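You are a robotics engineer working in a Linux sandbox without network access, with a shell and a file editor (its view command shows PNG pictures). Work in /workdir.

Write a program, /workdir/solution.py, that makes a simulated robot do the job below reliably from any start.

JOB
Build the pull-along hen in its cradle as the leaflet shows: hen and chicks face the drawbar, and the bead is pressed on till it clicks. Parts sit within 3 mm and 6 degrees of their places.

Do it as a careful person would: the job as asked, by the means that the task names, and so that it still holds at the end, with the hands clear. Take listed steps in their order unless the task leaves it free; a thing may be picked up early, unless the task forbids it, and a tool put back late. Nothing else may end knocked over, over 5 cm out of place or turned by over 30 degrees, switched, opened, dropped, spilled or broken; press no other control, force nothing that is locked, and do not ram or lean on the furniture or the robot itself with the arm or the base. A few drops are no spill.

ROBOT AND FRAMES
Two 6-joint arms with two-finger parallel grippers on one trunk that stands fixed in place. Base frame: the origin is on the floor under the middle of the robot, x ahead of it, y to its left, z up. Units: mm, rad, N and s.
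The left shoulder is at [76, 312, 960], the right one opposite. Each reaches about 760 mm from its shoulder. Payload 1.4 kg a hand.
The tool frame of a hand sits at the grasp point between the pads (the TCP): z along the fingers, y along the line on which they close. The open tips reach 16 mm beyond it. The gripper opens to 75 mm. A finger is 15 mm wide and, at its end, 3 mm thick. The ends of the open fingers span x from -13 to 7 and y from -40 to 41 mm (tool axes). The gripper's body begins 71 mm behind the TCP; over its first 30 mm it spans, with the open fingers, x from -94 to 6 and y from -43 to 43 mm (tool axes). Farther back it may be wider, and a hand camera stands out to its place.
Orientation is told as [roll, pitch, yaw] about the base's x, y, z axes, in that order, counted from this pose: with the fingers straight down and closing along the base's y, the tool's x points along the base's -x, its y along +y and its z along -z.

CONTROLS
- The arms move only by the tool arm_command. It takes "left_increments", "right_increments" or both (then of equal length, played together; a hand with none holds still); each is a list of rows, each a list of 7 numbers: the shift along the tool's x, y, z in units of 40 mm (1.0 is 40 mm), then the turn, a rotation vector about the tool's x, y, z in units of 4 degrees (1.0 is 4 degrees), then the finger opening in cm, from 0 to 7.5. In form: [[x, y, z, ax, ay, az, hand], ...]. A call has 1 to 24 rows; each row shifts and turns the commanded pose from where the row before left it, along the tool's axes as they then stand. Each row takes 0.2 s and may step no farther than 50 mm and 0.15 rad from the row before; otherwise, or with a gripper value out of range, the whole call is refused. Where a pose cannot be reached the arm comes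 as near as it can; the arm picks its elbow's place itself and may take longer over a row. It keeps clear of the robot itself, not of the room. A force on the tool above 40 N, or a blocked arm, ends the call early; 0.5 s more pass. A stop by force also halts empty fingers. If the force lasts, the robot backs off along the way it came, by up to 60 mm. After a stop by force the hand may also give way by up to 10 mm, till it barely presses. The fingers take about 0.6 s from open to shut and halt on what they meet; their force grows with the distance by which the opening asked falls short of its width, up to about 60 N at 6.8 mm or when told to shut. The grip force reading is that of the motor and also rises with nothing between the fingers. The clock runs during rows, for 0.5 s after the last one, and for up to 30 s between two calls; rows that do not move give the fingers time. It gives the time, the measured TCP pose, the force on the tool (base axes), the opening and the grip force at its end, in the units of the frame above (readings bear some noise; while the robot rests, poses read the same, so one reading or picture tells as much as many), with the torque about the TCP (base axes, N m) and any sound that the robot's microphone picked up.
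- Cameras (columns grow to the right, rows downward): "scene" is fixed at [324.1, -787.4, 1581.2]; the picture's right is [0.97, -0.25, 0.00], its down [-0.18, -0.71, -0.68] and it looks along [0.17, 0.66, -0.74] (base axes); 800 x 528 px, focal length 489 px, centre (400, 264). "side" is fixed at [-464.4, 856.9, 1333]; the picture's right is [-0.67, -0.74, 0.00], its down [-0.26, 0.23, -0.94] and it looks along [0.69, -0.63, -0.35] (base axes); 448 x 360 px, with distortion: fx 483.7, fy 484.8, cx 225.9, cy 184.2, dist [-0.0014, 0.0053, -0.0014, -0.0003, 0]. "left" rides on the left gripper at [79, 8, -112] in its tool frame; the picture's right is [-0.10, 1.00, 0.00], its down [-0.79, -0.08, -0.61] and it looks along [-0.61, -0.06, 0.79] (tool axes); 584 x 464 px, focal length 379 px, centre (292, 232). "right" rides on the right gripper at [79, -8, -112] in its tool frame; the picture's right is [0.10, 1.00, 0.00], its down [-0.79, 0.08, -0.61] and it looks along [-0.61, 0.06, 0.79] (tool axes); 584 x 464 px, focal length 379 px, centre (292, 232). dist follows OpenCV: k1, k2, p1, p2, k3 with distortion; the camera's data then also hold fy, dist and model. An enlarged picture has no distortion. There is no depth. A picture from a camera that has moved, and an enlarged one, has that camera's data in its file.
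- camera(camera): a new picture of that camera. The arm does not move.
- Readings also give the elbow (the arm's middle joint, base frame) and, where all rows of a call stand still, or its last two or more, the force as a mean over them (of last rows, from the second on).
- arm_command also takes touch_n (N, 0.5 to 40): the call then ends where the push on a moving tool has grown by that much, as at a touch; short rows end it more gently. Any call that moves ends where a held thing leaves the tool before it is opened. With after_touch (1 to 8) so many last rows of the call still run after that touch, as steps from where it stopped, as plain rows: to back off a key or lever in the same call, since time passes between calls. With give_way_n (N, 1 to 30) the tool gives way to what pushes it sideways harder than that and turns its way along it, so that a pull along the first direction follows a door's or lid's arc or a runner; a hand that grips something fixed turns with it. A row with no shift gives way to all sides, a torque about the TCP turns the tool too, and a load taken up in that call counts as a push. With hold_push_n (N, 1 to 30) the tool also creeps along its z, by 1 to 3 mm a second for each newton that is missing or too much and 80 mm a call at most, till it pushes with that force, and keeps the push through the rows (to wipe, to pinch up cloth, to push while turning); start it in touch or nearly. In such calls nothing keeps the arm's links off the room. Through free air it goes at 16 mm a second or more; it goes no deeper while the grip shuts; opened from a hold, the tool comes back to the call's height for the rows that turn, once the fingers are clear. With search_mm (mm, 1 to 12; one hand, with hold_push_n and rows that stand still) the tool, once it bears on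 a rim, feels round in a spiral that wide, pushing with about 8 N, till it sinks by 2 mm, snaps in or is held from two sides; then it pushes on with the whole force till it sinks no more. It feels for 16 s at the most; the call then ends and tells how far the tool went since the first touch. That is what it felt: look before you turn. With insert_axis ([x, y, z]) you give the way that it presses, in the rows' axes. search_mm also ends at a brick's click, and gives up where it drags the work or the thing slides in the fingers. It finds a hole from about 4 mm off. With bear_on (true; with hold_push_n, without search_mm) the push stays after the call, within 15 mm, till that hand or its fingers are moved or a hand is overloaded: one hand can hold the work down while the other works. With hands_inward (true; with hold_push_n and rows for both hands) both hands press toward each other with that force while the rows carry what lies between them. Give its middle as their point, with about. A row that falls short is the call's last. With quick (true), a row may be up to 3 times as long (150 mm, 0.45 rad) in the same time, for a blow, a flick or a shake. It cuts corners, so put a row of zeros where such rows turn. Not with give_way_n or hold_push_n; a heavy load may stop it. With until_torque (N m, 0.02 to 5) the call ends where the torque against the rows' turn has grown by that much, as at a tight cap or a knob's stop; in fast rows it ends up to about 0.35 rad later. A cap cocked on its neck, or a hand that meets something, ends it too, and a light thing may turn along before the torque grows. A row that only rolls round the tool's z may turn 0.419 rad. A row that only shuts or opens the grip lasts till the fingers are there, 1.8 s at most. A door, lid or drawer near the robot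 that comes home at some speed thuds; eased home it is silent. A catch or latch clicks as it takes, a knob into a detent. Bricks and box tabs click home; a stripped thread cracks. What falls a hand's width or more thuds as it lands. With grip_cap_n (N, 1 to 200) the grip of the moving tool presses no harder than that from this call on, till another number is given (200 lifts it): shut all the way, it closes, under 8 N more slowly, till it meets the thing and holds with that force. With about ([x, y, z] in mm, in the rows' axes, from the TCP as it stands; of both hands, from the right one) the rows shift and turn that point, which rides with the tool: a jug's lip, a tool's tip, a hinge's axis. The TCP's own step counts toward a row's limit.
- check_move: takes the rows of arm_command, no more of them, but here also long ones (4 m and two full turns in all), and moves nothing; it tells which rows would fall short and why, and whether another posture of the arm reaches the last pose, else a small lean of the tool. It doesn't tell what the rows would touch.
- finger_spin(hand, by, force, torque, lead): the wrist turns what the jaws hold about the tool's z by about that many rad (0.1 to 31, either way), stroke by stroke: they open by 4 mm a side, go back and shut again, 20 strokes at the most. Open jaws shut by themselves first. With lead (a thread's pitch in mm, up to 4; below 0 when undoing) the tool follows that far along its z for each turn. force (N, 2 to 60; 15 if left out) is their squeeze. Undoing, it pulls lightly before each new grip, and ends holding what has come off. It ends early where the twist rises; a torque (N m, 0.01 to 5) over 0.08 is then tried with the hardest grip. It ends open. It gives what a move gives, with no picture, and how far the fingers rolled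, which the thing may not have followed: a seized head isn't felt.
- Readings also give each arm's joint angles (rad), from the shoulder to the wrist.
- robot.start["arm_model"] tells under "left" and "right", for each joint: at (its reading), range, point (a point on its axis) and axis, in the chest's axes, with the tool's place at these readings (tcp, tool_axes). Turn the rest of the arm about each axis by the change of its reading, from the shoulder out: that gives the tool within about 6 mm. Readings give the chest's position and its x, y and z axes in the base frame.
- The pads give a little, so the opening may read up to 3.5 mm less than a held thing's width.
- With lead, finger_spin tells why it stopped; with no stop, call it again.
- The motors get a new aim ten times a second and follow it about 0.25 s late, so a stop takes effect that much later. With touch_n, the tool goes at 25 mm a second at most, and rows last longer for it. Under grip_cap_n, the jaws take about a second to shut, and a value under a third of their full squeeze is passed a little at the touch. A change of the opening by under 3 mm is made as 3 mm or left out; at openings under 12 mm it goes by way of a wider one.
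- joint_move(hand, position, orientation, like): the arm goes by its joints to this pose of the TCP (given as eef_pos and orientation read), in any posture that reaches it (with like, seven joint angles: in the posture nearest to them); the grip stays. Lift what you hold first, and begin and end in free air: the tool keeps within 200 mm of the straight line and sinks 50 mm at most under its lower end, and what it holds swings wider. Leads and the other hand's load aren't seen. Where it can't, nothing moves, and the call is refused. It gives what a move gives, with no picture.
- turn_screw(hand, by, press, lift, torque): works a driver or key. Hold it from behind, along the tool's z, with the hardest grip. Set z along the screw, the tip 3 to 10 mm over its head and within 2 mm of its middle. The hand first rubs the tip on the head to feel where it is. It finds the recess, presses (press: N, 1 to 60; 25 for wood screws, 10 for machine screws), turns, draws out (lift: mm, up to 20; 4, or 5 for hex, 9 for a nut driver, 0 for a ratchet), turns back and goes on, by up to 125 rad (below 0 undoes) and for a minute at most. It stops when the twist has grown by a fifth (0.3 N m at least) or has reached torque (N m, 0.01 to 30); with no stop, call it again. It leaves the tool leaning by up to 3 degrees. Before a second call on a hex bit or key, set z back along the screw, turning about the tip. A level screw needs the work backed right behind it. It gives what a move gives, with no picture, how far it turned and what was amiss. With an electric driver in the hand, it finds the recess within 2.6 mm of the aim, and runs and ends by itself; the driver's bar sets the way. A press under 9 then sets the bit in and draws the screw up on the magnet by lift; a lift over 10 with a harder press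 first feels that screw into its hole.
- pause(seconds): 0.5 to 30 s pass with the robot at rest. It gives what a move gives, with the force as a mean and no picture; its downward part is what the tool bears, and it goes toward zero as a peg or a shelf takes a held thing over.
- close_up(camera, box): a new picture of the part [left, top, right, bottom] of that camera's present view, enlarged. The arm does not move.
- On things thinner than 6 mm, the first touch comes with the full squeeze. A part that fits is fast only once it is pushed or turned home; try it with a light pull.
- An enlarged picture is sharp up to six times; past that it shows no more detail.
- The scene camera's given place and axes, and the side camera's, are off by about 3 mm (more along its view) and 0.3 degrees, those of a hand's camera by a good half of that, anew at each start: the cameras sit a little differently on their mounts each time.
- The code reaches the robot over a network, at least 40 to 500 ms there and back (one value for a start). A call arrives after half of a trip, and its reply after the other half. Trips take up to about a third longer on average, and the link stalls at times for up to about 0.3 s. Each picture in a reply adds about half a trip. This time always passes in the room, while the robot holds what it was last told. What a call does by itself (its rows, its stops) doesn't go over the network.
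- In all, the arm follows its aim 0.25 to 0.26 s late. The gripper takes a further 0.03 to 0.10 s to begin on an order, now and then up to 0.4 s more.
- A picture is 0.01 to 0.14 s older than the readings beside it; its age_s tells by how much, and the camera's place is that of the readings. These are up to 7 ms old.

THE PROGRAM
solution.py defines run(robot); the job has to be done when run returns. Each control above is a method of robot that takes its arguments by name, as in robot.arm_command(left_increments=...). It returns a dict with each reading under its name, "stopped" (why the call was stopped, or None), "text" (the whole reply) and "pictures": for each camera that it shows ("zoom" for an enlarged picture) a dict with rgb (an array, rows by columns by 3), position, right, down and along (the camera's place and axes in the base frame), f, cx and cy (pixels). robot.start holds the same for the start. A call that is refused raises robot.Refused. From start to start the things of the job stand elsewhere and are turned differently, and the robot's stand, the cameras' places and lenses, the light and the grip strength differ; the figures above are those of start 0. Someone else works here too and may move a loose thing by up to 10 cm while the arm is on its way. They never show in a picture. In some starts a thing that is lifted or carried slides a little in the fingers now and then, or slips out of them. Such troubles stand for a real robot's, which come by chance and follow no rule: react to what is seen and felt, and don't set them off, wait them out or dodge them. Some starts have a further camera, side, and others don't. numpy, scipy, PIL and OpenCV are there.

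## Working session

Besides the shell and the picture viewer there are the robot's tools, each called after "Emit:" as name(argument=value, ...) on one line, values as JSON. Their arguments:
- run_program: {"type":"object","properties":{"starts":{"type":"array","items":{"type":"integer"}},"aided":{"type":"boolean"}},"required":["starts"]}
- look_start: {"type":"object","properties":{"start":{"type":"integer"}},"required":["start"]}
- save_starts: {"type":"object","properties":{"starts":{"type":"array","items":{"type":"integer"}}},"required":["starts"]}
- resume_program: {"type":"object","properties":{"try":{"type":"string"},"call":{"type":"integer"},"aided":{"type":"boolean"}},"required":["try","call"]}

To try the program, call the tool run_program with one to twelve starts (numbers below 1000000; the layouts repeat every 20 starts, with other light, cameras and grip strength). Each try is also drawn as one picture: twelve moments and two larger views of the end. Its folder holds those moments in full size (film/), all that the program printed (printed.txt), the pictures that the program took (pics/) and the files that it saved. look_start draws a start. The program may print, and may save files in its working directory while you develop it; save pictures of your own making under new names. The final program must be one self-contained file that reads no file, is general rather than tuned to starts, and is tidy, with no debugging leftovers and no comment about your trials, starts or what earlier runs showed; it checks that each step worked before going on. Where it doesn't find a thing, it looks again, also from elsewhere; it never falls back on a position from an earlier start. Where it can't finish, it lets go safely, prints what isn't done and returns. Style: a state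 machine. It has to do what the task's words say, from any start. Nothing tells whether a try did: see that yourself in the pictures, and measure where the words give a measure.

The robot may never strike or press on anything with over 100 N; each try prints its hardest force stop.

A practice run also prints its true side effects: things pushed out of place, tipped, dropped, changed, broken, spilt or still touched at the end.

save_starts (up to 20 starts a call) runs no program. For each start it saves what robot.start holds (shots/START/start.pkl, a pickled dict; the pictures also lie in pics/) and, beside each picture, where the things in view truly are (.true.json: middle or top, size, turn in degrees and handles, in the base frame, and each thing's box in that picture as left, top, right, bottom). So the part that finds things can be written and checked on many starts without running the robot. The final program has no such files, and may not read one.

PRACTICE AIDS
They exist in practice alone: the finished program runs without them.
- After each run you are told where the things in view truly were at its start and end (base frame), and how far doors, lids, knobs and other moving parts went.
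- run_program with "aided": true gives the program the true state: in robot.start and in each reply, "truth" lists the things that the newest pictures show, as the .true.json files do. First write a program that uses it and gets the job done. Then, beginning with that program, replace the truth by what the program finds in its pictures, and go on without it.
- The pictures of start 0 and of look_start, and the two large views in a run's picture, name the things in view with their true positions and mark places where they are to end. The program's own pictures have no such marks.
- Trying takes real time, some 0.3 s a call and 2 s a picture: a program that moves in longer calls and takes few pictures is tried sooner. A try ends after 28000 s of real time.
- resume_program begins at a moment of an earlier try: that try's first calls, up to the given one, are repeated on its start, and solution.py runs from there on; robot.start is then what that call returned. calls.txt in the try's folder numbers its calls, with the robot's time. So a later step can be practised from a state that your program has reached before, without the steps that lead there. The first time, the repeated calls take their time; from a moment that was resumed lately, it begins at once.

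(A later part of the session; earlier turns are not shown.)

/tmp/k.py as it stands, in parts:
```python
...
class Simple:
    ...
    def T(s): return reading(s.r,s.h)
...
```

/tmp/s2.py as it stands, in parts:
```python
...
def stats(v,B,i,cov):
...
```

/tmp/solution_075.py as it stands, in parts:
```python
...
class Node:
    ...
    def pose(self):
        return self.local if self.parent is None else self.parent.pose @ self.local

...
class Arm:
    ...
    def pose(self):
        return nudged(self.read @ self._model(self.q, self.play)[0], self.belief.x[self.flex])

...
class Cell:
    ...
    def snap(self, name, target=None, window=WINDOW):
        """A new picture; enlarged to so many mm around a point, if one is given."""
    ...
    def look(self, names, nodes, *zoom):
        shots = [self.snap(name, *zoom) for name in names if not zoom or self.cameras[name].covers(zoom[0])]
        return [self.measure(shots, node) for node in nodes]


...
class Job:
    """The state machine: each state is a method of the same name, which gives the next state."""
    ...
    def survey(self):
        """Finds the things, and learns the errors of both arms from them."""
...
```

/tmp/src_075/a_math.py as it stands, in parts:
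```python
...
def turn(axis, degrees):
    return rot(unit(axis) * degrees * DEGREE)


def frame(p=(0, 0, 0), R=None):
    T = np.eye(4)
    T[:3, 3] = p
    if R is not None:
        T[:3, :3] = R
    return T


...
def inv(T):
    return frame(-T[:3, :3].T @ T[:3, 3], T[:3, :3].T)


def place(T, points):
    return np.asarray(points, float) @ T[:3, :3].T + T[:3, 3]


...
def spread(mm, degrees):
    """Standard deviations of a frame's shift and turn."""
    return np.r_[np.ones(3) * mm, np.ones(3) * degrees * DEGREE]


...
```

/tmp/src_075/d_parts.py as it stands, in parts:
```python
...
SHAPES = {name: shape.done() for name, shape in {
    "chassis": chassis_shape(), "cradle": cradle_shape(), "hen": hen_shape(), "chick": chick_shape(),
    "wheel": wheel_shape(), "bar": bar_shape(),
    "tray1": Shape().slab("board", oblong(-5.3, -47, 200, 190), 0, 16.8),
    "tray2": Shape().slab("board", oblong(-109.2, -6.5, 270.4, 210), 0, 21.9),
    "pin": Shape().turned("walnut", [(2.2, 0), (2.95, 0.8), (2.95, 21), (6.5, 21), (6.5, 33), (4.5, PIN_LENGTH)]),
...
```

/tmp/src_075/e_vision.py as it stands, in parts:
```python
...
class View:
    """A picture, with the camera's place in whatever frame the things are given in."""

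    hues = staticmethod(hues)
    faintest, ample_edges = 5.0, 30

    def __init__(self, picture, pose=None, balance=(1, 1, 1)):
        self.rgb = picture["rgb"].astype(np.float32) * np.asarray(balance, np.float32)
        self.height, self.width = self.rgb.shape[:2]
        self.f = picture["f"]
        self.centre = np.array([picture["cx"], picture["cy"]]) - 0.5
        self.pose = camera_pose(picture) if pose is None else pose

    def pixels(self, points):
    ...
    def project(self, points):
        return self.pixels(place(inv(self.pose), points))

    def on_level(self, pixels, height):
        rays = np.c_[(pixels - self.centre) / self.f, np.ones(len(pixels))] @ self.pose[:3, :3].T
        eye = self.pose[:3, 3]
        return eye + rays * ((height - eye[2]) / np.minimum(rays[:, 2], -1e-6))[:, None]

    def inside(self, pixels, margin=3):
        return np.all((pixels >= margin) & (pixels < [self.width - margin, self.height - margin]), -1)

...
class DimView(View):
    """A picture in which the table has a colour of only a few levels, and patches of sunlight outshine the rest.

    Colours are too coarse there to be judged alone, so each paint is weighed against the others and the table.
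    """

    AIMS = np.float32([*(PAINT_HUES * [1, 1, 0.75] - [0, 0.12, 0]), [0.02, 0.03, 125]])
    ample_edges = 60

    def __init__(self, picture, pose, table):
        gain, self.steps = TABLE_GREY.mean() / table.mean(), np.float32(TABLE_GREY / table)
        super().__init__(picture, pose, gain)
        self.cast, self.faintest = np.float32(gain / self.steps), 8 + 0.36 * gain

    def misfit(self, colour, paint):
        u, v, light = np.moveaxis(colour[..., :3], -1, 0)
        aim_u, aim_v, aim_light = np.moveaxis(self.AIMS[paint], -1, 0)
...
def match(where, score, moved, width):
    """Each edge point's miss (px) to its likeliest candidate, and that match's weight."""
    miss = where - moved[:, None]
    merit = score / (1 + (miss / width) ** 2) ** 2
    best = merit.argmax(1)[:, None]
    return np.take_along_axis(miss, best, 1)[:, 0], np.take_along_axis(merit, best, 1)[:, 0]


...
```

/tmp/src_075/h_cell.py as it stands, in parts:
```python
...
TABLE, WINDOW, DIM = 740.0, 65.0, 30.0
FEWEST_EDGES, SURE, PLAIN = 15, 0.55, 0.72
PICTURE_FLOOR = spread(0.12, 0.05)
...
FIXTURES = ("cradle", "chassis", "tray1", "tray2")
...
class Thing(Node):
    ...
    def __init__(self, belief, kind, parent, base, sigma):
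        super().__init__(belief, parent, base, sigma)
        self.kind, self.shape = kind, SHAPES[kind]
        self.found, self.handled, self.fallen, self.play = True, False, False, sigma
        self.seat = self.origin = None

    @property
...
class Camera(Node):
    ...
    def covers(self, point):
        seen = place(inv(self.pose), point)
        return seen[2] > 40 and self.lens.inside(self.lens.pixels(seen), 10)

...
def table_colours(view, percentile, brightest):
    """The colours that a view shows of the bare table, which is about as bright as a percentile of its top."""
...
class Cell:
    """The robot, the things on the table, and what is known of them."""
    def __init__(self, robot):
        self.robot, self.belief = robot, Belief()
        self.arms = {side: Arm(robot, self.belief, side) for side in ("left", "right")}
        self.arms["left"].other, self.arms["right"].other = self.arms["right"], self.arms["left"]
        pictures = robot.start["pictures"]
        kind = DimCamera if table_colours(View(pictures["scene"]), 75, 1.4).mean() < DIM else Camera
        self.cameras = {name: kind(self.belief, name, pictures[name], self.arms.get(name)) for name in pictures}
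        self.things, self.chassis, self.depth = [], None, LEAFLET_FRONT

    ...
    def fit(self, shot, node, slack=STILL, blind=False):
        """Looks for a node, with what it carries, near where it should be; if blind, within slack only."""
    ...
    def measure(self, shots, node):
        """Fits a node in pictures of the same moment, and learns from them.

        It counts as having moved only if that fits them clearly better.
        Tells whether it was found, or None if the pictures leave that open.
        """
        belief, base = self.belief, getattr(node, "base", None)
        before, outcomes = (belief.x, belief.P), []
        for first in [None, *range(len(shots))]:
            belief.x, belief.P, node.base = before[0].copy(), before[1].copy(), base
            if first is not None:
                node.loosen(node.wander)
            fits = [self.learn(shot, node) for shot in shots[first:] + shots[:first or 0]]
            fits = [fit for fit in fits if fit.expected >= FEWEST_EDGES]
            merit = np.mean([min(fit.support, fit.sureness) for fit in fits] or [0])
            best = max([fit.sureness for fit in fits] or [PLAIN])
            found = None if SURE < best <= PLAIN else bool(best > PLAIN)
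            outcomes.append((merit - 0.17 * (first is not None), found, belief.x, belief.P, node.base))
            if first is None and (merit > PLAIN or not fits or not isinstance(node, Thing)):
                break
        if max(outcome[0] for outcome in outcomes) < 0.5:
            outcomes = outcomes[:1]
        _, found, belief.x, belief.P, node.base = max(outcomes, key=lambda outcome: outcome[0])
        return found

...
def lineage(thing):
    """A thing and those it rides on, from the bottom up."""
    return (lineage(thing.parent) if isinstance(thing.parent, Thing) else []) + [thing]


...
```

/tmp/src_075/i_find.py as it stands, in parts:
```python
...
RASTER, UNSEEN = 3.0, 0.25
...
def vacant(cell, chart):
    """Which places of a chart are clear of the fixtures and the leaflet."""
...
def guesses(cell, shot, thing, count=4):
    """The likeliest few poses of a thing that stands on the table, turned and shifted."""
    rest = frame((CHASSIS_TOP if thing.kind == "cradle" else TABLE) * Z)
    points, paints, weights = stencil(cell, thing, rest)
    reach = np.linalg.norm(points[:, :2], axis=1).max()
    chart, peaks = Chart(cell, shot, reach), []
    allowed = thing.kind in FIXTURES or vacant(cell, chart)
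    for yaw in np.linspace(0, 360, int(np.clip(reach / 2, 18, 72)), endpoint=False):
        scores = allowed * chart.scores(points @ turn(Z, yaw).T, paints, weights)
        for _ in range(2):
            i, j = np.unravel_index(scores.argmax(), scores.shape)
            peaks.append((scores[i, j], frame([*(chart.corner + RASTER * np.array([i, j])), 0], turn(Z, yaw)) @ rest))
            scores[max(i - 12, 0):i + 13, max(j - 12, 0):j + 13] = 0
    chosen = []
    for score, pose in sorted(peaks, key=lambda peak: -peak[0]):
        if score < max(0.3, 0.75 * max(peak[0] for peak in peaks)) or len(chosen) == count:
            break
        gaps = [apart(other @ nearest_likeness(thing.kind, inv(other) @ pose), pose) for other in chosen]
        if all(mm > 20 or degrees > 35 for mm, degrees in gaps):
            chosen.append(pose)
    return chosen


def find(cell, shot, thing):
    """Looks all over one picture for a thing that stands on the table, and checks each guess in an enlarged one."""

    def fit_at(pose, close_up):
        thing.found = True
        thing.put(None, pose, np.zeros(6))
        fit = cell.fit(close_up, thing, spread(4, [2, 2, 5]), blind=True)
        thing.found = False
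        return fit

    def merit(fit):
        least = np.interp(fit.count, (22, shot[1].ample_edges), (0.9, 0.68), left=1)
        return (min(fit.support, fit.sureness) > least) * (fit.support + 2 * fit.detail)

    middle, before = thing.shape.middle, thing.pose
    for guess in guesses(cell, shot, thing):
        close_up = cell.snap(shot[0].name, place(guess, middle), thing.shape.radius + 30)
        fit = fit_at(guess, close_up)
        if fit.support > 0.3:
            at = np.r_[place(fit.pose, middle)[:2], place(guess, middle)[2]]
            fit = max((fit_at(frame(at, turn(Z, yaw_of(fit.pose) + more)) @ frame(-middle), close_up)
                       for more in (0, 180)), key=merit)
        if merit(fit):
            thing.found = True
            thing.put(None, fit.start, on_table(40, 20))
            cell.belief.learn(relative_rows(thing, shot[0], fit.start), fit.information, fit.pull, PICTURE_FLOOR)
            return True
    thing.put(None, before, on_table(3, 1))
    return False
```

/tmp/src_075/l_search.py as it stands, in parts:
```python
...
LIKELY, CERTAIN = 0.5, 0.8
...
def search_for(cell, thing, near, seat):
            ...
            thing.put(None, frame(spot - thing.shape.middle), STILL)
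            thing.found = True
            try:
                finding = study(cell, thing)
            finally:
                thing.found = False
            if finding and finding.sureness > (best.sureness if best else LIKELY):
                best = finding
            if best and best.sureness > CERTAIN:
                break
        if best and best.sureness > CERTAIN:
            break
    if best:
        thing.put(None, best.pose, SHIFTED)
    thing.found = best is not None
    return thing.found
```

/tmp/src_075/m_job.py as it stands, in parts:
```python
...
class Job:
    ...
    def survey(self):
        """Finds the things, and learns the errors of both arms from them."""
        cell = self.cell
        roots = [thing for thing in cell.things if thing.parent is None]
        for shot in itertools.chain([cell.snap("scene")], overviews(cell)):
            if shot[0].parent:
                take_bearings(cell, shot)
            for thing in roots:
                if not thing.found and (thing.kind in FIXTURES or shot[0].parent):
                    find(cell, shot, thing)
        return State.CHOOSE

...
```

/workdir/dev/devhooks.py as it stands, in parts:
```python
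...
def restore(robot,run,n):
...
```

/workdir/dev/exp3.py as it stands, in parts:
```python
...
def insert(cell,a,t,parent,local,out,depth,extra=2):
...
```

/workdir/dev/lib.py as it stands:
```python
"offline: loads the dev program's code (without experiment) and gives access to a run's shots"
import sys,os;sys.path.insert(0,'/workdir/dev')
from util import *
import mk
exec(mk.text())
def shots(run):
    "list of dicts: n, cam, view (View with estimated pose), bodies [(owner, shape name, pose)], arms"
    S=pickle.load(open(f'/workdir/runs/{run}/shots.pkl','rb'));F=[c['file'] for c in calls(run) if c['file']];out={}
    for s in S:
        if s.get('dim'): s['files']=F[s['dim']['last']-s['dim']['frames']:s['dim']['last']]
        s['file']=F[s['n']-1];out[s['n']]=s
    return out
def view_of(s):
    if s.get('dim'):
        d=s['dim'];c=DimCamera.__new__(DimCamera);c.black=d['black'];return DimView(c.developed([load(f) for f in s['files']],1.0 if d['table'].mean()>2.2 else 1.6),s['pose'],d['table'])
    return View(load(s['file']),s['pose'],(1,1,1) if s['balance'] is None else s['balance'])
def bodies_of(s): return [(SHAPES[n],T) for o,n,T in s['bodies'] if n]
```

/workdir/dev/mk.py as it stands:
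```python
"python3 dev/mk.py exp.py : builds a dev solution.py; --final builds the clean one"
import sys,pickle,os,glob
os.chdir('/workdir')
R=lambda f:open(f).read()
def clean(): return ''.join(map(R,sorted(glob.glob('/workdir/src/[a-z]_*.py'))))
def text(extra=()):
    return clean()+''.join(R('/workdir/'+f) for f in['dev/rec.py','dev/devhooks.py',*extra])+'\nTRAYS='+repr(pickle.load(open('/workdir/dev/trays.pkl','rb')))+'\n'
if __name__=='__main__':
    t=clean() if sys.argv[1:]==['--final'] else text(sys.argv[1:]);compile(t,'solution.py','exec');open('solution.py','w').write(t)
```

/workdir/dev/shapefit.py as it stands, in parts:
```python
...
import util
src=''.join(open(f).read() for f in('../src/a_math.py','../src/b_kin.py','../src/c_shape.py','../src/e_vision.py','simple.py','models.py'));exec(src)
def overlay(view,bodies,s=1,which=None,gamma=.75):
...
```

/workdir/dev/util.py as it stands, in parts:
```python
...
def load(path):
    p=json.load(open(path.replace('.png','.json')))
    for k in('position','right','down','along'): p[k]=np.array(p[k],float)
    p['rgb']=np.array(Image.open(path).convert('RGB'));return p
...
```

```bash
cd /workdir; python3 - <<'E'
import glob,cv2,numpy as np
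fs=[f for s in('152','25','158') for f in sorted(glob.glob(f'runs/076_start{s}/study_*.png')) if int(f[-8:-4])>{'152':280,'25':370,'158':318}[s]]
fs=[f for s in('152','25','158') for f in [g for g in fs if f'start{s}/' in g][:8]]
ims=[cv2.imread(f) for f in fs];ims+=[ims[0]*0]*(-len(ims)%4)
cv2.imwrite('/tmp/a.png',np.vstack([np.hstack(ims[i:i+4]) for i in range(0,len(ims),4)]))
E
```

```text
(no output)
```

View /tmp/a.png

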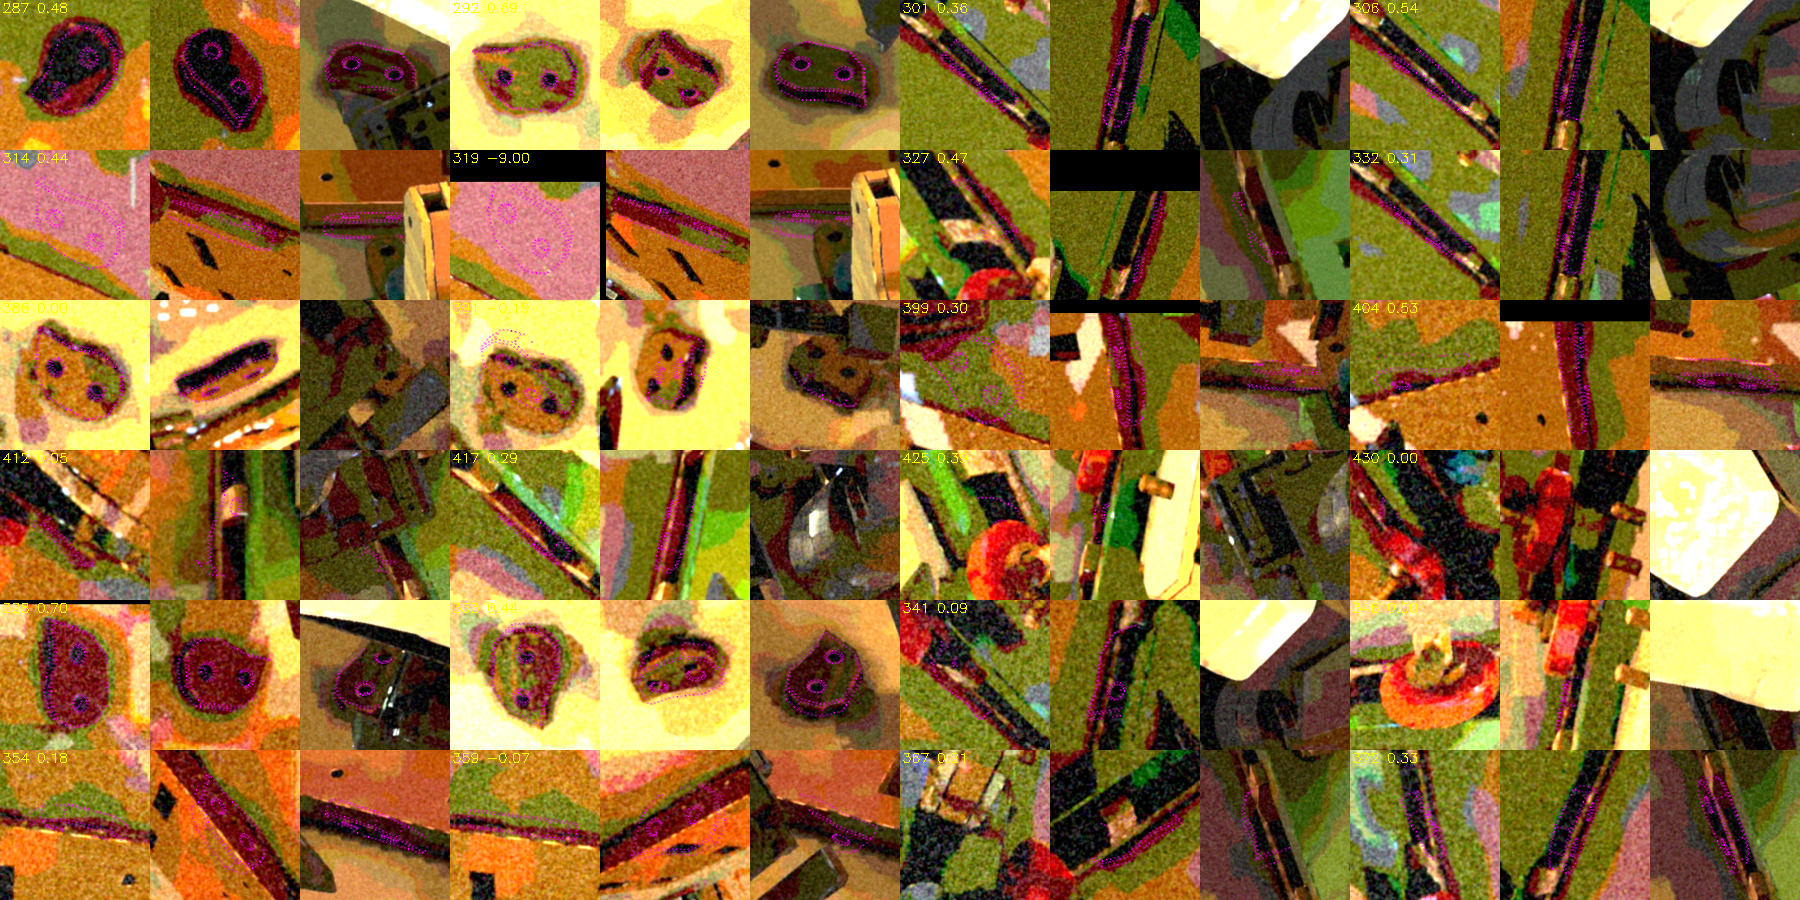

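```bash
cd /workdir/dev; cat > /tmp/s3.py <<'E'
import sys,re;sys.path.insert(0,'/workdir/dev')
from lib import *
exec(open('/tmp/s2.py').read().split('for s in sys.argv')[0].split('from lib import *')[1])
rng=np.random.default_rng(0);R={'bar':[],'bead':[]}
for s in sys.argv[1:]:
    S=shots('076_start'+s);c=[sh for sh in S.values() if sh['cam']=='left' and re.match('(reach|grasp) (drawbar|bead)|survey',sh['tag']) and load(sh['files'][0])['f']<420][:5]
    for sh in c:
        v=view_of(sh);B=bodies_of(sh);others=np.array([T[:3,3] for o,k,T in sh['bodies'] if k in('bar','bead')]+[[0,0,0]])
        tray=[T for o,k,T in sh['bodies'] if k=='tray1'][0];n=0
        for _ in range(60):
            p=np.array([rng.uniform(350,500),rng.uniform(40,400),740])
            if np.linalg.norm(others-p,axis=1).min()<70 or not v.inside(v.project(p),40): continue
            l=place(inv(tray),p)[:2];o=SHAPES['tray1'].points[:,:2]
            if np.all((l>o.min(0)-40)&(l<o.max(0)+40)): continue
            for k in R:
                r=stats(v,B+[(SHAPES[k],frame(p))],len(B),spread(1,1))
                if r: R[k].append(r[1:])
            n+=1
            if n==3: break
for k,r in R.items():
    r=np.array(r);sure=r[:,0]*np.minimum(1,r[:,3]/.6)
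    print(k,len(r));
    for name,x in(('sup',r[:,0]),('sure',sure),('sure+murk',sure+r[:,2]-r[:,0]),('cover',r[:,3])): print('  ',name,np.percentile(x,[25,50,75,90,97]))
E
time python3 /tmp/s3.py 25 33 66 152 155 158 171 2>&1 | tail
```

```text
bar 72
   sup [0.04 0.1  0.16 0.25 0.35]
   sure [0.04 0.1  0.16 0.25 0.35]
   sure+murk [0.04 0.09 0.17 0.24 0.38]
   cover [0.99 1.   1.   1.   1.  ]
bead 65
   sup [0.   0.07 0.15 0.26 0.33]
   sure [0.   0.05 0.14 0.24 0.33]
   sure+murk [0.   0.05 0.13 0.3  0.5 ]
   cover [0.57 0.8  0.98 1.   1.  ]
real	0m14.275s
user	0m13.468s
sys	0m0.474s
```

```bash
cd /workdir/dev; cat > /tmp/s4.py <<'E'
"top guesses of bar and bead in the wide survey pictures of the dark runs"
import sys,re;sys.path.insert(0,'/workdir/dev')
from lib import *
TRUE={'21':(379,311),'25':(410,244),'33':(418,251),'66':(374,319),'112':(469,339),'152':(469,339),'155':(405,300),'158':(360,282),'171':(474,223)}
for s in sys.argv[1:]:
    run='076_start'+s;S=shots(run);ck=sorted(int(os.path.basename(f)[:-4]) for f in glob.glob(f'/workdir/runs/{run}/ck/*.pkl'))[0]
    class Rb: start={}
    job=restore(Rb,run,ck);cell=job.cell
    T={t.kind:t for t in cell.things if t.kind in('bar','bead')}
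    print(s,'bar',TRUE[s],{k:place(t.pose,t.shape.middle)[:2].round().tolist() if t.found else None for k,t in T.items()})
    for t in T.values(): t.found=False
    wide=[S[1]]+[sh for n,sh in S.items() if n<25 and sh['tag'].startswith('survey') and sh['cam']=='left' and load(sh['files'][0])['f']<420][:2]
    for sh in wide:
        class Cam: pose=sh['pose'];parent=None
        real=Cell.bodies
        def bodies(self,camera=None):
            o=[(t,t.shape,t.pose) for t in self.things if t.known]+[(None,SHAPES[k],P) for n,k,P in sh['bodies'] if k and n in('left','right')]
            return [a for a,_,_ in o],[(b,c) for _,b,c in o]
        Cell.bodies=bodies;v=view_of(sh)
        print('  ',sh['n'],sh['cam'],*[f"{k} {[tuple(int(x) for x in place(g,t.shape.middle)[:2]) for g in guesses(cell,(Cam,v),t)]}" for k,t in T.items()])
E
sed -i '1a import glob' /tmp/s4.py; time python3 /tmp/s4.py 21 25 33 66 112 152 155 158 171 2>&1 | tail -40
```

```text
21 bar (379, 311) {'bar': None, 'bead': [416.0, 228.0]}
   1 scene bar [(372, 310), (376, 304)] bead [(656, -262), (410, 233), (725, -550)]
   5 left bar [(533, 98), (378, 310), (493, -307), (379, 310)] bead [(416, 227), (557, 122)]
   11 left bar [(542, 98)] bead [(557, 122)]
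25 bar (410, 244) {'bar': [410.0, 243.0], 'bead': None}
   1 scene bar [(624, 136), (615, 137), (535, -295), (612, 101)] bead [(659, -292), (509, -571), (632, -199)]
   5 left bar [(489, -327), (405, 242), (498, -328), (404, 240)] bead [(554, 125), (596, 368), (617, 383)]
   15 left bar [(534, 100), (531, 88), (522, 91), (460, 239)] bead [(611, 368), (551, 131), (611, 449)]
33 bar (418, 251) {'bar': [414.0, 254.0], 'bead': [358.0, 51.0]}
   1 scene bar [(551, 91), (614, -324), (416, 252), (546, 106)] bead [(359, 50), (776, -532)]
   5 left bar [(417, 251), (416, 246)] bead [(362, 50), (767, 365)]
   8 left bar [(549, 94), (573, 86), (546, 106), (564, 86)] bead []
66 bar (374, 319) {'bar': [375.0, 318.0], 'bead': None}
   1 scene bar [(522, -288), (609, -370), (591, -391), (534, -289)] bead [(341, 314), (449, 242), (665, 38), (563, 137)]
   5 left bar [(371, 321), (371, 315), (537, -390)] bead [(779, 350)]
   9 left bar [(552, 91), (519, 85), (546, 86), (534, 91)] bead [(755, 137), (758, 173), (734, 131), (755, 212)]
112 bar (469, 339) {'bar': [470.0, 337.0], 'bead': None}
   1 scene bar [(471, 335), (471, 331), (612, 176), (561, -286)] bead [(722, -598), (419, 167)]
   5 left bar [(554, 98), (464, 342), (541, 98), (461, 339)] bead [(617, 395), (344, 98), (548, 185), (659, 386)]
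   12 left bar [(468, 341), (546, 94), (568, 91), (530, 91)] bead [(509, 131), (548, 170), (539, 191)]
152 bar (469, 339) {'bar': [451.0, 344.0], 'bead': [406.0, 174.0]}
   1 scene bar [(465, 335), (651, 167), (599, 176), (531, -283)] bead [(476, -616), (725, -595)]
   5 left bar [(456, 338), (455, 330)] bead [(404, 173), (401, -76), (479, 149)]
   8 left bar [(458, 330), (461, 339)] bead [(446, 236), (449, 215), (659, 452), (479, 143)]
155 bar (405, 300) {'bar': [411.0, 296.0], 'bead': None}
   1 scene bar [(490, 133), (492, 134), (468, 143), (614, 114)] bead [(692, 206), (368, -406)]
   5 left bar [(410, 300), (410, 297)] bead [(404, 143), (422, -121), (524, 122), (410, -94)]
   14 left bar [(561, 88), (546, 79), (546, 80), (548, 85)] bead [(536, 119)]
158 bar (360, 282) {'bar': [356.0, 284.0], 'bead': [424.0, 69.0]}
   1 scene bar [(353, 282), (356, 273), (595, 136), (560, -281)] bead [(419, 65), (392, -436)]
   5 left bar [(356, 285), (359, 276)] bead [(677, 371)]
   8 left bar [(541, 94), (542, 97), (568, 91), (536, 87)] bead [(644, 449), (686, 440)]
171 bar (474, 223) {'bar': [473.0, 223.0], 'bead': [416.0, 241.0]}
   1 scene bar [(474, 218), (477, 208), (708, 176), (554, -301)] bead [(698, -424), (416, 227), (398, -109)]
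   5 left bar [(474, 214), (474, 221), (487, 220), (495, 227)] bead [(419, 239), (560, -343), (569, -367)]
   8 left bar [(480, 215), (477, 223), (471, 217), (494, 215)] bead [(548, 167), (560, 122), (539, 113)]
real	0m13.991s
user	0m13.609s
sys	0m0.428s
```

```bash
cd /workdir/dev; cat > /tmp/s5.py <<'E'
"blind fits of bar/bead in close-ups: true places against false ones"
import sys,re;sys.path.insert(0,'/workdir/dev')
from lib import *
TRUE={'21':((379,311),(416,228)),'25':((410,244),None),'33':((418,251),(358,51)),'66':((374,319),(449,242)),'112':((469,339),(415,170)),'152':((469,339),(406,174)),'155':((405,300),(404,143)),'158':((360,282),(424,69)),'171':((474,223),(416,241))}
for s in TRUE:
    run='076_start'+s;S=shots(run);best={}
    for l in open(f'/workdir/runs/{run}/log.txt'):
        if l.startswith('== reach'): break
        m=re.match(r'    #(\d+) (\w+) (bar|bead) exp (\d+) cnt (\d+) sup (\S+) sure (\S+) det (\S+).*wide',l)
        if m: best.setdefault((int(m[1]),m[2],m[3]),[]).append((float(m[7]),int(m[5]),float(m[8])))
    for kind,P in zip(('bar','bead'),TRUE[s]):
        T,F=[],[]
        for (n,cam,k),r in best.items():
            if k!=kind: continue
            sh=S[n];v=View(load(sh['files'][0]),sh['pose']);p=v.on_level(np.array([[v.width/2,v.height/2]]),748)[0,:2];r=max(r[1:] or r)
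            (T if P and np.linalg.norm(p-P)<25 else F).append((r[0],f"{cam[:2]}{r[0]:.2f}/{r[1]}",p))
        print(s,kind,'TRUE',*[t[1] for t in T][:12],'| FALSE',len(F),*[f'{f[1]}@{f[2][0]:.0f},{f[2][1]:.0f}' for f in sorted(F,key=lambda f:-f[0])[:5]])
E
python3 /tmp/s5.py
```

```text
21 bar TRUE le0.68/116 le0.62/105 | FALSE 25 le0.88/57@489,-302 ri0.79/22@546,53 ri0.76/13@525,117 ri0.75/45@441,237 ri0.72/29@525,95
21 bead TRUE le0.83/55 | FALSE 0
25 bar TRUE le0.74/114 | FALSE 1 le0.43/16@527,-266
25 bead TRUE | FALSE 62 le0.86/49@407,137 sc0.76/31@481,103 ri0.69/57@401,137 sc0.69/27@465,63 sc0.69/24@398,146
33 bar TRUE le0.91/146 | FALSE 0
33 bead TRUE le0.86/65 | FALSE 0
66 bar TRUE le0.76/122 | FALSE 0
66 bead TRUE | FALSE 20 sc0.90/27@386,122 le0.66/55@769,329 le0.63/37@537,113 le0.60/45@737,130 le0.57/51@760,125
112 bar TRUE le0.74/109 | FALSE 1 le0.62/28@551,100
112 bead TRUE le0.78/32 ri0.42/32 | FALSE 71 ri0.81/26@452,333 ri0.73/48@560,118 le0.70/31@319,-89 le0.69/51@384,-51 le0.69/38@522,119
152 bar TRUE le0.92/143 | FALSE 0
152 bead TRUE le0.88/51 | FALSE 0
155 bar TRUE le0.76/123 | FALSE 0
155 bead TRUE le0.81/22 le0.98/55 | FALSE 27 ri0.78/14@455,341 ri0.54/48@764,-299 ri0.50/10@459,367 ri0.45/10@635,-230 sc0.39/18@337,-346
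158 bar TRUE le0.72/120 | FALSE 0
158 bead TRUE | FALSE 6 le1.00/22@465,30 le0.64/27@509,-308 le0.56/33@664,348 le0.51/45@643,428 le0.40/30@690,442
171 bar TRUE le0.94/133 | FALSE 0
171 bead TRUE le0.99/68 | FALSE 0
```

```bash
cd /workdir; dev/v 076_start158 4560 5060 ' wing ' | grep -v wide | cut -c1-135 | head -70
```

```text
= check 4563 p288
 #290 right wing exp 70 cnt 61 sup 0.86 sure 0.86 det 0.66 d [-0.1 -0.1 -0.3 0 -0.1 0] sd [0.1 0.6 0.2] 
 judge right wing left right GOOD [-0.1 -0.1 -0.2 0 -0.1 0]
= choose 4591 p290
 -> left wing right cost 14.9 grip w 9.8 dir [0 -0.3 -0.9]
= reach 4591 p290
 #291 right wing exp 29 cnt 18 sup 0.62 sure 0.62 det 0.60 d [0 -0.1 0 0 -0.2 -0.2] sd [0.3 0.3 0.7] 
 #291 right wing exp 29 cnt 23 sup 0.85 sure 0.85 det 0.58 d [-3.8 1.3 0.5 0.6 -4.8 5.5] sd [1.0 0.5 3.0] 
= grasp 4607 p291
 #292 right wing exp 40 cnt 15 sup 0.38 sure 0.38 det 0.48 d [0.4 -0.8 2.1 1.9 0.8 -0.4] sd [0.5 0.5 1.5] 
 #292 right wing exp 40 cnt 26 sup 0.58 sure 0.58 det 0.57 d [-3.3 -1.7 0.6 -0.9 -1.2 0] sd [0.6 0.4 1.7] 
GRASP: the wing is not where it was
= recover 4620 p292
= search 4620 p292
 #294 right wing exp 98 cnt 48 sup 0.83 sure 0.83 det 0.68 d [1.0 0 0 0.1 0.6 0] sd [0.2 0.3 0.7] 
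= choose 4647 p294
 -> left wing right cost 15.4 grip w 9.8 dir [0 0.1 -0.9]
= reach 4647 p294
 #295 right wing exp 40 cnt 21 sup 0.50 sure 0.50 det 0.47 d [-0.1 0.1 -0.2 0.1 0 0] sd [0.3 0.3 0.6] 
 #295 right wing exp 40 cnt 20 sup 0.49 sure 0.49 det 0.56 d [-6.8 3.4 -3.8 0.8 -4.3 -4.2] sd [0.8 1.4 2.8] 
REACH: the wing is not where it was
= recover 4662 p295
= search 4662 p295
 #297 right wing exp 98 cnt 44 sup 0.77 sure 0.77 det 0.56 d [0.4 0.1 0.1 0.1 0.9 -1.1] sd [0.2 0.2 0.7] 
= choose 4689 p297
 -> left wing right cost 16.0 grip w 9.8 dir [0 0.2 -0.9]
= reach 4689 p297
 #298 right wing exp 32 cnt 24 sup 0.63 sure 0.63 det 0.49 d [-0.2 0 0 0 -0.1 0] sd [0.3 0.5 0.7] 
 #298 right wing exp 32 cnt 21 sup 0.54 sure 0.54 det 0.34 d [-1.9 0.2 1.0 2.5 -8.5 -2.] sd [0.8 1.4 2.9] 
= grasp 4704 p298
 #299 right wing exp 34 cnt 29 sup 0.83 sure 0.83 det 0.50 d [0 -0.2 -0.3 -0.3 -0.2 0] sd [0.2 0.5 0.5] 
 #300 right wing exp 49 cnt 38 sup 0.72 sure 0.72 det 0.72 d [-0.1 -0.4 -0.1 -1.1 0.7 0.4] sd [0.1 0.7 0.7] 
 #300 right wing exp 49 cnt 33 sup 0.69 sure 0.69 det 0.59 d [-0.1 2.5 5.1 -2.2 1.0 0.6] sd [0.2 1.2 1.4] 
 in hand [-0.1 0 -0.3 0.7 -1.0 0.2] gap 9.5 width 9.8
= route 4735 p300
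 -> left wing left cost 14.2 grip w 35.1 dir [1. 0 0] MEET
= reach 4735 p300
 #301 left wing exp 84 cnt 51 sup 0.58 sure 0.58 det 0.41 d [0 0.5 -0.7 0.2 0.1 0] sd [0.5 0.3 0.1] 
 #302 right wing exp 39 cnt 46 sup 0.92 sure 0.92 det 0.57 d [0.2 0 0.1 0 -0.9 -0.1] sd [0.1 0.4 0.5] 
= grasp 4767 p302
 #303 left wing exp 68 cnt 72 sup 1.00 sure 1.00 det 0.66 d [0.2 2.3 0.3 0.2 -0.1 0.2] sd [0.4 0.2 0.1] 
 #304 right wing exp 54 cnt 50 sup 0.98 sure 0.98 det 0.60 d [0 0 0 0 -0.1 0] sd [0 0.3 0.4] 
 #305 left wing exp 75 cnt 74 sup 0.90 sure 0.90 det 0.64 d [0.1 0.2 0 0.6 -0.2 0.3] sd [0.6 0.3 0.1] 
 #306 right wing exp 45 cnt 38 sup 0.86 sure 0.86 det 0.60 d [-0.9 0 0 0 0.1 0] sd [0.1 0.4 0.6] 
 in hand [-0.3 0.1 0.3 0.1 -0.4 -0.5] gap 33.8 width 35.1
= route 4832 p306
 -> left wing left cost 2.1 put left wing [0 0 0 0 0 0]
= approach 4832 p306
 #307 left wing exp 83 cnt 48 sup 0.53 sure 0.53 det 0.42 d [0 0.1 0 0 0 -0.1] sd [0.5 0.3 0.1] 
 #308 right wing exp 75 cnt 36 sup 0.48 sure 0.48 det 0.50 d [0.7 -0.6 -0.2 0.1 0.6 1.0] sd [0.1 0.2 0.5] 
 #307 left wing exp 83 cnt 47 sup 0.51 sure 0.51 det 0.42 d [-0.1 0.2 0 0.2 -1.0 -0.8] sd [0.7 0.4 0.1] 
 #308 right wing exp 75 cnt 46 sup 0.56 sure 0.56 det 0.54 d [0.9 -0.9 -0.2 1.5 2.5 -0.2] sd [0.5 0.3 0.8] 
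 #308 right wing exp 75 cnt 46 sup 0.56 sure 0.56 det 0.54 d [0.9 -0.9 -0.2 1.5 2.5 -0.2] sd [0.5 0.3 0.8] 
 #307 left wing exp 95 cnt 51 sup 0.59 sure 0.59 det 0.42 d [0.4 0 0.1 -0.8 -1.2 -0.1] sd [0.3 0.2 0] 
 watch [-29.8 -14.6 -7.4 1.6 1.6 -3.1] hold [0 0 0 0 0 0] ch [-0.2 0.3 0]
APPROACH: the wing is not where it was
= recover 4865 p308
= put_down 4867 p308
= search 4874 p308
TRUE STUDY wing [390. 40. 759.] pic 315 -> [392. 56. 747.] up [-1. 0 0] sure 0.9 rival 0.5 cpu 10
= choose 4969 p315
 -> left wing left cost 6.6 grip w 38.1 dir [-0.1 0 -0.9]
= reach 4969 p315
 #316 left wing exp 77 cnt 54 sup 0.67 sure 0.67 det 0.62 d [-0.7 0.6 0 -3.0 2.6 -0.9] sd [1.6 0.5 0.4] 
 #316 left wing exp 77 cnt 48 sup 0.69 sure 0.69 det 0.62 d [-1.3 1.3 0.6 -3.4 10.6 -2.7] sd [1.8 0.4 0.3] 
= grasp 4989 p316
 #317 left wing exp 76 cnt 47 sup 0.59 sure 0.59 det 0.62 d [0.1 0 0.5 0.1 1.1 0.5] sd [1.1 0.4 0.2] 
 #317 left wing exp 76 cnt 55 sup 0.62 sure 0.62 det 0.49 d [-2.3 2.8 -0.5 -0.4 -1.2 0] sd [1.4 0.5 0.2] 
GRASP: the left arm was stopped: stopped in row 1 (left hand): the force on the tool passed its limit at 40 N (the readings are from af
= recover 5012 p317
```

```bash
cd /workdir; python3 - <<'E'
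def sub(f,a,b):
    t=open(f).read();assert t.count(a)==1,(f,a,t.count(a));open(f,'w').write(t.replace(a,b))
sub('src/h_cell.py','FEWEST_EDGES, SURE, PLAIN = 15, 0.55, 0.72','FEWEST_EDGES, FAINT, SURE, PLAIN = 15, 0.33, 0.55, 0.72')
sub('src/h_cell.py','''        kind = DimCamera if table_colours(View(pictures["scene"]), 75, 1.4).mean() < DIM else Camera
''','''        self.dim = table_colours(View(pictures["scene"]), 75, 1.4).mean() < DIM
        kind = DimCamera if self.dim else Camera
''')
sub('src/h_cell.py','''        Tells whether it was found, or None if the pictures leave that open.
        """
        belief, base = self.belief, getattr(node, "base", None)
''','''        Tells whether it was found, or None if the pictures leave that open.
        In a dim room a loose part shows faintly, and a few edges may well fit by chance.
        """
        belief, base = self.belief, getattr(node, "base", None)
        faint = self.dim and isinstance(node, Thing) and node.kind not in FIXTURES and self.chassis not in lineage(node)
''')
sub('src/h_cell.py','''            found = None if SURE < best <= PLAIN else bool(best > PLAIN)
            outcomes.append((merit - 0.17 * (first is not None), found, belief.x, belief.P, node.base))
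''','''            found = None if (FAINT if faint else SURE) < best <= PLAIN else bool(best > PLAIN)
            margin = max(0.17, faint * 2.2 / np.sqrt(sum(fit.expected for fit in fits) or 1))
            outcomes.append((merit - margin * (first is not None), found, belief.x, belief.P, node.base))
''')
sub('src/h_cell.py','''        self.seat = self.origin = None
''','''        self.seat, self.origin, self.hints = None, None, []
''')
sub('src/e_vision.py','''    faintest, ample_edges = 5.0, 30
''','''    faintest = 5.0
    # Numbers of edge points found, and the share of an outline that they must make up to prove a find.
    proof = (22, 30), (0.9, 0.68)
''')
sub('src/e_vision.py','''    ample_edges = 60
''','''    proof = (22, 60, 100), (0.9, 0.68, 0.6)
''')
sub('src/i_find.py','np.interp(fit.count, (22, shot[1].ample_edges), (0.9, 0.68), left=1)','np.interp(fit.count, *shot[1].proof, left=1)')
sub('src/i_find.py','''    allowed = thing.kind in FIXTURES or vacant(cell, chart)
    for yaw in np.linspace(0, 360, int(np.clip(reach / 2, 18, 72)), endpoint=False):
        scores = allowed * chart.scores(points @ turn(Z, yaw).T, paints, weights)
''','''    free = vacant(cell, chart) | (thing.kind in FIXTURES)
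    for yaw in np.linspace(0, 360, int(np.clip(reach / 2, 18, 72)), endpoint=False):
        far_end = np.round(2 * (turn(Z, yaw) @ thing.shape.middle)[:2] / RASTER).astype(int)
        scores = (free & np.roll(free, -far_end, (0, 1))) * chart.scores(points @ turn(Z, yaw).T, paints, weights)
''')
sub('src/i_find.py','''    """Looks all over one picture for a thing that stands on the table, and checks each guess in an enlarged one."""
''','''    """Looks all over one picture for a thing on the table, and checks each guess and hint in an enlarged one."""
''')
sub('src/i_find.py','for guess in guesses(cell, shot, thing):','for guess in guesses(cell, shot, thing) + [hint for hint in thing.hints if shot[0].covers(hint[:3, 3])]:')
sub('src/m_job.py','''            for thing in roots:
                if not thing.found and (thing.kind in FIXTURES or shot[0].parent):
                    find(cell, shot, thing)
''','''            for thing in (thing for thing in roots if not thing.found):
                if thing.kind in FIXTURES or shot[0].parent:
                    find(cell, shot, thing)
                elif cell.dim:
                    thing.hints = guesses(cell, shot, thing)
''')
E
grep -n "ample_edges" src/*.py; grep -n "def unpack" -A22 src/*.py | cut -c1-150; python3 - <<'E'
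import sys;sys.path.insert(0,'/workdir/dev')
from lib import *
for k in('bar','bead','cradle','tray1'): s=SHAPES[k];print(k,s.middle,s.points.min(0),s.points.max(0))
E
cat dev/findtest.py
```

```text
src/j_route.py:113:def unpack(cell):
src/j_route.py-114-    """Enters the kit's things in the cell, not yet found, and gives the leaflet's seats."""
src/j_route.py-115-    cradle = cell.add("cradle", None, frame(CHASSIS_TOP * Z), STILL)
src/j_route.py-116-    cell.chassis = cell.add("chassis", cradle, frame(), spread([0.7, 0.7, 0.05], [0.02, 0.02, 0.15]))
src/j_route.py-117-    for name, layout in TRAY_LAYOUT.items():
src/j_route.py-118-        tray = cell.add(name, None, frame(TABLE * Z), STILL)
src/j_route.py-119-        for kind, at, depth in layout:
src/j_route.py-120-            Seat("tray", kind, tray, at, Z, depth).receive(cell.add(kind, tray, frame(), IN_SLOT), IN_SLOT)
src/j_route.py-121-    for kind in ("bar", "bead"):
src/j_route.py-122-        cell.add(kind, None, frame(TABLE * Z), STILL)
src/j_route.py-123-    for thing in cell.things:
src/j_route.py-124-        thing.found = thing.handled = thing.parent is not None
src/j_route.py-125-    return leaflet(cell.chassis, next(thing for thing in cell.things if thing.kind == "hen"))
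src/j_route.py-126-
src/j_route.py-127-
src/j_route.py-128-# ---------------------------------------------------------------- choosing routes
src/j_route.py-129-
src/j_route.py-130-RELAY_COST, HANDOVER_COST, UNHELD_COST, FAIR_COST = 6.0, 5.0, 6.0, 13.0
src/j_route.py-131-
src/j_route.py-132-
src/j_route.py-133-@lru_cache(None)
src/j_route.py-134-def hand_as_obstacle(gap):
src/j_route.py-135-    return Obstacles(hand_bodies(np.eye(4), gap))
bar [ 0.   19.25  4.95] [-13.9 -15.6   0. ] [13.9 54.1  9.9]
bead [ 0.    0.   10.55] [-11.1 -11.1   0.4] [11.1 11.1 20.7]
cradle [  0.    0.  -33.6] [ -38.  -194.5  -57.2] [ 38.  194.5 -10. ]
tray1 [ -5.3 -47.    8.4] [-105.3 -142.     0. ] [94.7 48.  16.8]
from lib import *
class Fake:
    def __init__(s,st): s.start=pickle.load(open(f'/workdir/shots/{st}/start.pkl','rb'))
    def close_up(s,camera,box):
        p=dict(s.start['pictures'][camera]);h,w=p['rgb'].shape[:2];k=w/(box[2]-box[0])
        p['rgb']=cv2.resize(p['rgb'][box[1]:box[3],box[0]:box[2]],(w,h),interpolation=cv2.INTER_CUBIC);p['f']*=k;p['cx']=(p['cx']-box[0])*k;p['cy']=(p['cy']-box[1])*k
        return dict(pictures=dict(zoom=p))
for st in [int(a) for a in sys.argv[1:] if a[0]!='-']:
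    r=Fake(st);cell=Cell(r);unpack(cell);G=TRAYS[tuple(truth(st)['walnut drawbar'][0]['centre'][:2])]
    true=dict(cradle=frame([550.2,-100.1,796.7]),tray1=np.array(G[0]),tray2=np.array(G[1]),bar=np.array(G[2]),bead=frame([*G[3],740]))
    cam=cell.cameras['scene'];shot=(cam,cam.view(r.start['pictures']['scene']));line=[]
    so=sys.stdout
    for t in cell.things:
        if t.parent is None:
            t0=time.time()
            if '-v' not in sys.argv: sys.stdout=open('/dev/null','w')
            ok=find(cell,shot,t,[t.base]);sys.stdout=so
            d=apart(true[t.kind],t.pose)
            line.append(f'{t.kind} '+(f'{d[0]:.1f}mm {d[1]:.1f}deg' if ok else 'NO')+f' {time.time()-t0:.1f}s')
    print(st,' | '.join(line),flush=True)
```

```bash
cd /workdir/dev; python3 - <<'E'
from lib import *
out=[]
for G in TRAYS.values():
    o=SHAPES['tray1'].points[:,:2];d=[]
    for p in((0,0,0),(0,38.5,0)):
        l=place(inv(np.array(G[0]))@np.array(G[2]),np.array(p,float))[:2];d.append(np.maximum(o.min(0)-l,l-o.max(0)).max())
    out.append(min(d))
print(np.sort(out).round())
E
sed -i 's/job=restore(Rb,run,ck);cell=job.cell/job=restore(Rb,run,ck);cell=job.cell;cell.dim=True/' /tmp/s4.py; python3 /tmp/s4.py 21 25 66 112 155 2>&1 | cut -d']' -f1 | cut -c1-120; cat fk; sed -n 1,12p fake.py | cut -c1-160
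```

```text
[ 31.  34.  44.  50.  53.  54.  60.  65.  68.  69.  71.  71.  72.  76.  78.  83.  85.  90.  93. 121.]
21 bar (379, 311) {'bar': None, 'bead': [416.0, 228.0
   1 scene bar [(372, 310), (376, 304)
   5 left bar [(378, 310), (379, 310), (531, 104), (786, 343)
   11 left bar [(605, 387), (543, 104), (602, 399), (597, 409)
25 bar (410, 244) {'bar': [410.0, 243.0
   1 scene bar [(605, 105), (543, 143), (534, -301), (540, -301)
   5 left bar [(405, 242), (404, 240), (479, -303), (469, -313)
   15 left bar [(462, 248), (457, 239)
66 bar (374, 319) {'bar': [375.0, 318.0
   1 scene bar [(609, -370), (363, 302), (369, 299), (576, -370)
   5 left bar [(371, 321), (371, 315)
   9 left bar [(450, 275), (543, 101), (471, 209), (516, 92)
112 bar (469, 339) {'bar': [470.0, 337.0
   1 scene bar [(471, 335), (471, 331)
   5 left bar [(464, 342), (461, 339), (440, 338), (454, 331)
   12 left bar [(468, 341), (483, 314), (462, 328), (549, 104)
155 bar (405, 300) {'bar': [411.0, 296.0
   1 scene bar [(489, 130), (491, 131), (407, 291), (408, 283)
   5 left bar [(410, 300), (410, 297)
   14 left bar [(441, 191), (546, 98), (569, 103), (443, 198)
"offline dry run: perfect robot, no pictures"
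from lib import *
exec(open('/workdir/dev/base.py').read());DEV['ck']=0
class Fake:
    class Refused(Exception): pass
    def __init__(s,st):
        s.start=pickle.load(open(f'/workdir/shots/{st}/start.pkl','rb'));s.G=TRAYS[tuple(truth(st)['walnut drawbar'][0]['centre'][:2])]
        s.r={k:v for k,v in s.start.items() if k!='pictures'};s.r['stopped']=None;s.r['text']='';s.rows=0;s.calls=0
    def arm_command(s,**k):
        s.calls+=1
        for h in('left','right'):
            rows=k.get(h+'_increments')cat: fk: Is a directory
```

```bash
cd /workdir; python3 - <<'E'
def sub(f,a,b):
    t=open(f).read();assert t.count(a)==1,(f,a,t.count(a));open(f,'w').write(t.replace(a,b))
sub('src/l_search.py','''                break
        if best and best.sureness > CERTAIN:
            break
''','''                break
        if best and best.sureness > (LIKELY if cell.dim else CERTAIN):
            break
''')
E
cat > /tmp/s6.py <<'E'
"smoke test of find/measure on a saved dark start and a normal one"
import sys;sys.path.insert(0,'/workdir/dev')
from lib import *
class Fake:
    def __init__(s,st): s.start=pickle.load(open(f'/workdir/shots/{st}/start.pkl','rb'))
    def camera(s,camera): return s.start
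    def close_up(s,camera,box):
        p=dict(s.start['pictures'][camera]);h,w=p['rgb'].shape[:2];k=w/(box[2]-box[0])
        p['rgb']=cv2.resize(p['rgb'][box[1]:box[3],box[0]:box[2]],(w,h),interpolation=cv2.INTER_CUBIC);p['f']*=k;p['cx']=(p['cx']-box[0])*k;p['cy']=(p['cy']-box[1])*k
        return dict(pictures=dict(zoom=p))
overviews=lambda cell:[]
import lib;lib.overviews=overviews
for st in(33,2):
    so=sys.stdout;sys.stdout=open('/dev/null','w')
    job=Job(Fake(st));job.survey();cell=job.cell
    r=[(t.kind,len(t.hints),t.found or find(cell,cell.snap('scene'),t)) for t in cell.things if t.parent is None]
    m=[cell.look(['scene'],[t],t.pose[:3,3])[0] for t in cell.things if t.known]+cell.look(['left'],[cell.arms['left']])+cell.look(['left'],[cell.things[3]],np.array([0,0,3000.]))
    sys.stdout=so;print(st,cell.dim,r,m)
E
python3 /tmp/s6.py; rm -rf runs/076_start{33,66,155}/pics; dev/b full
```

```text
33 True [('cradle', 0, True), ('tray1', 0, True), ('tray2', 0, True), ('bar', 4, False), ('bead', 2, False)] [False, None, False, None, None, None, None, None, True, True, None, None, None, True, None, None, None, None, None, None, None, None, True, None]
2 False [('cradle', 0, True), ('tray1', 0, True), ('tray2', 0, True), ('bar', 0, True), ('bead', 0, True)] [False, True, True, True, True, True, True, True, True, True, None, True, False, False, True, True, True, None, True, None, False, False, True, True, True, None]
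```

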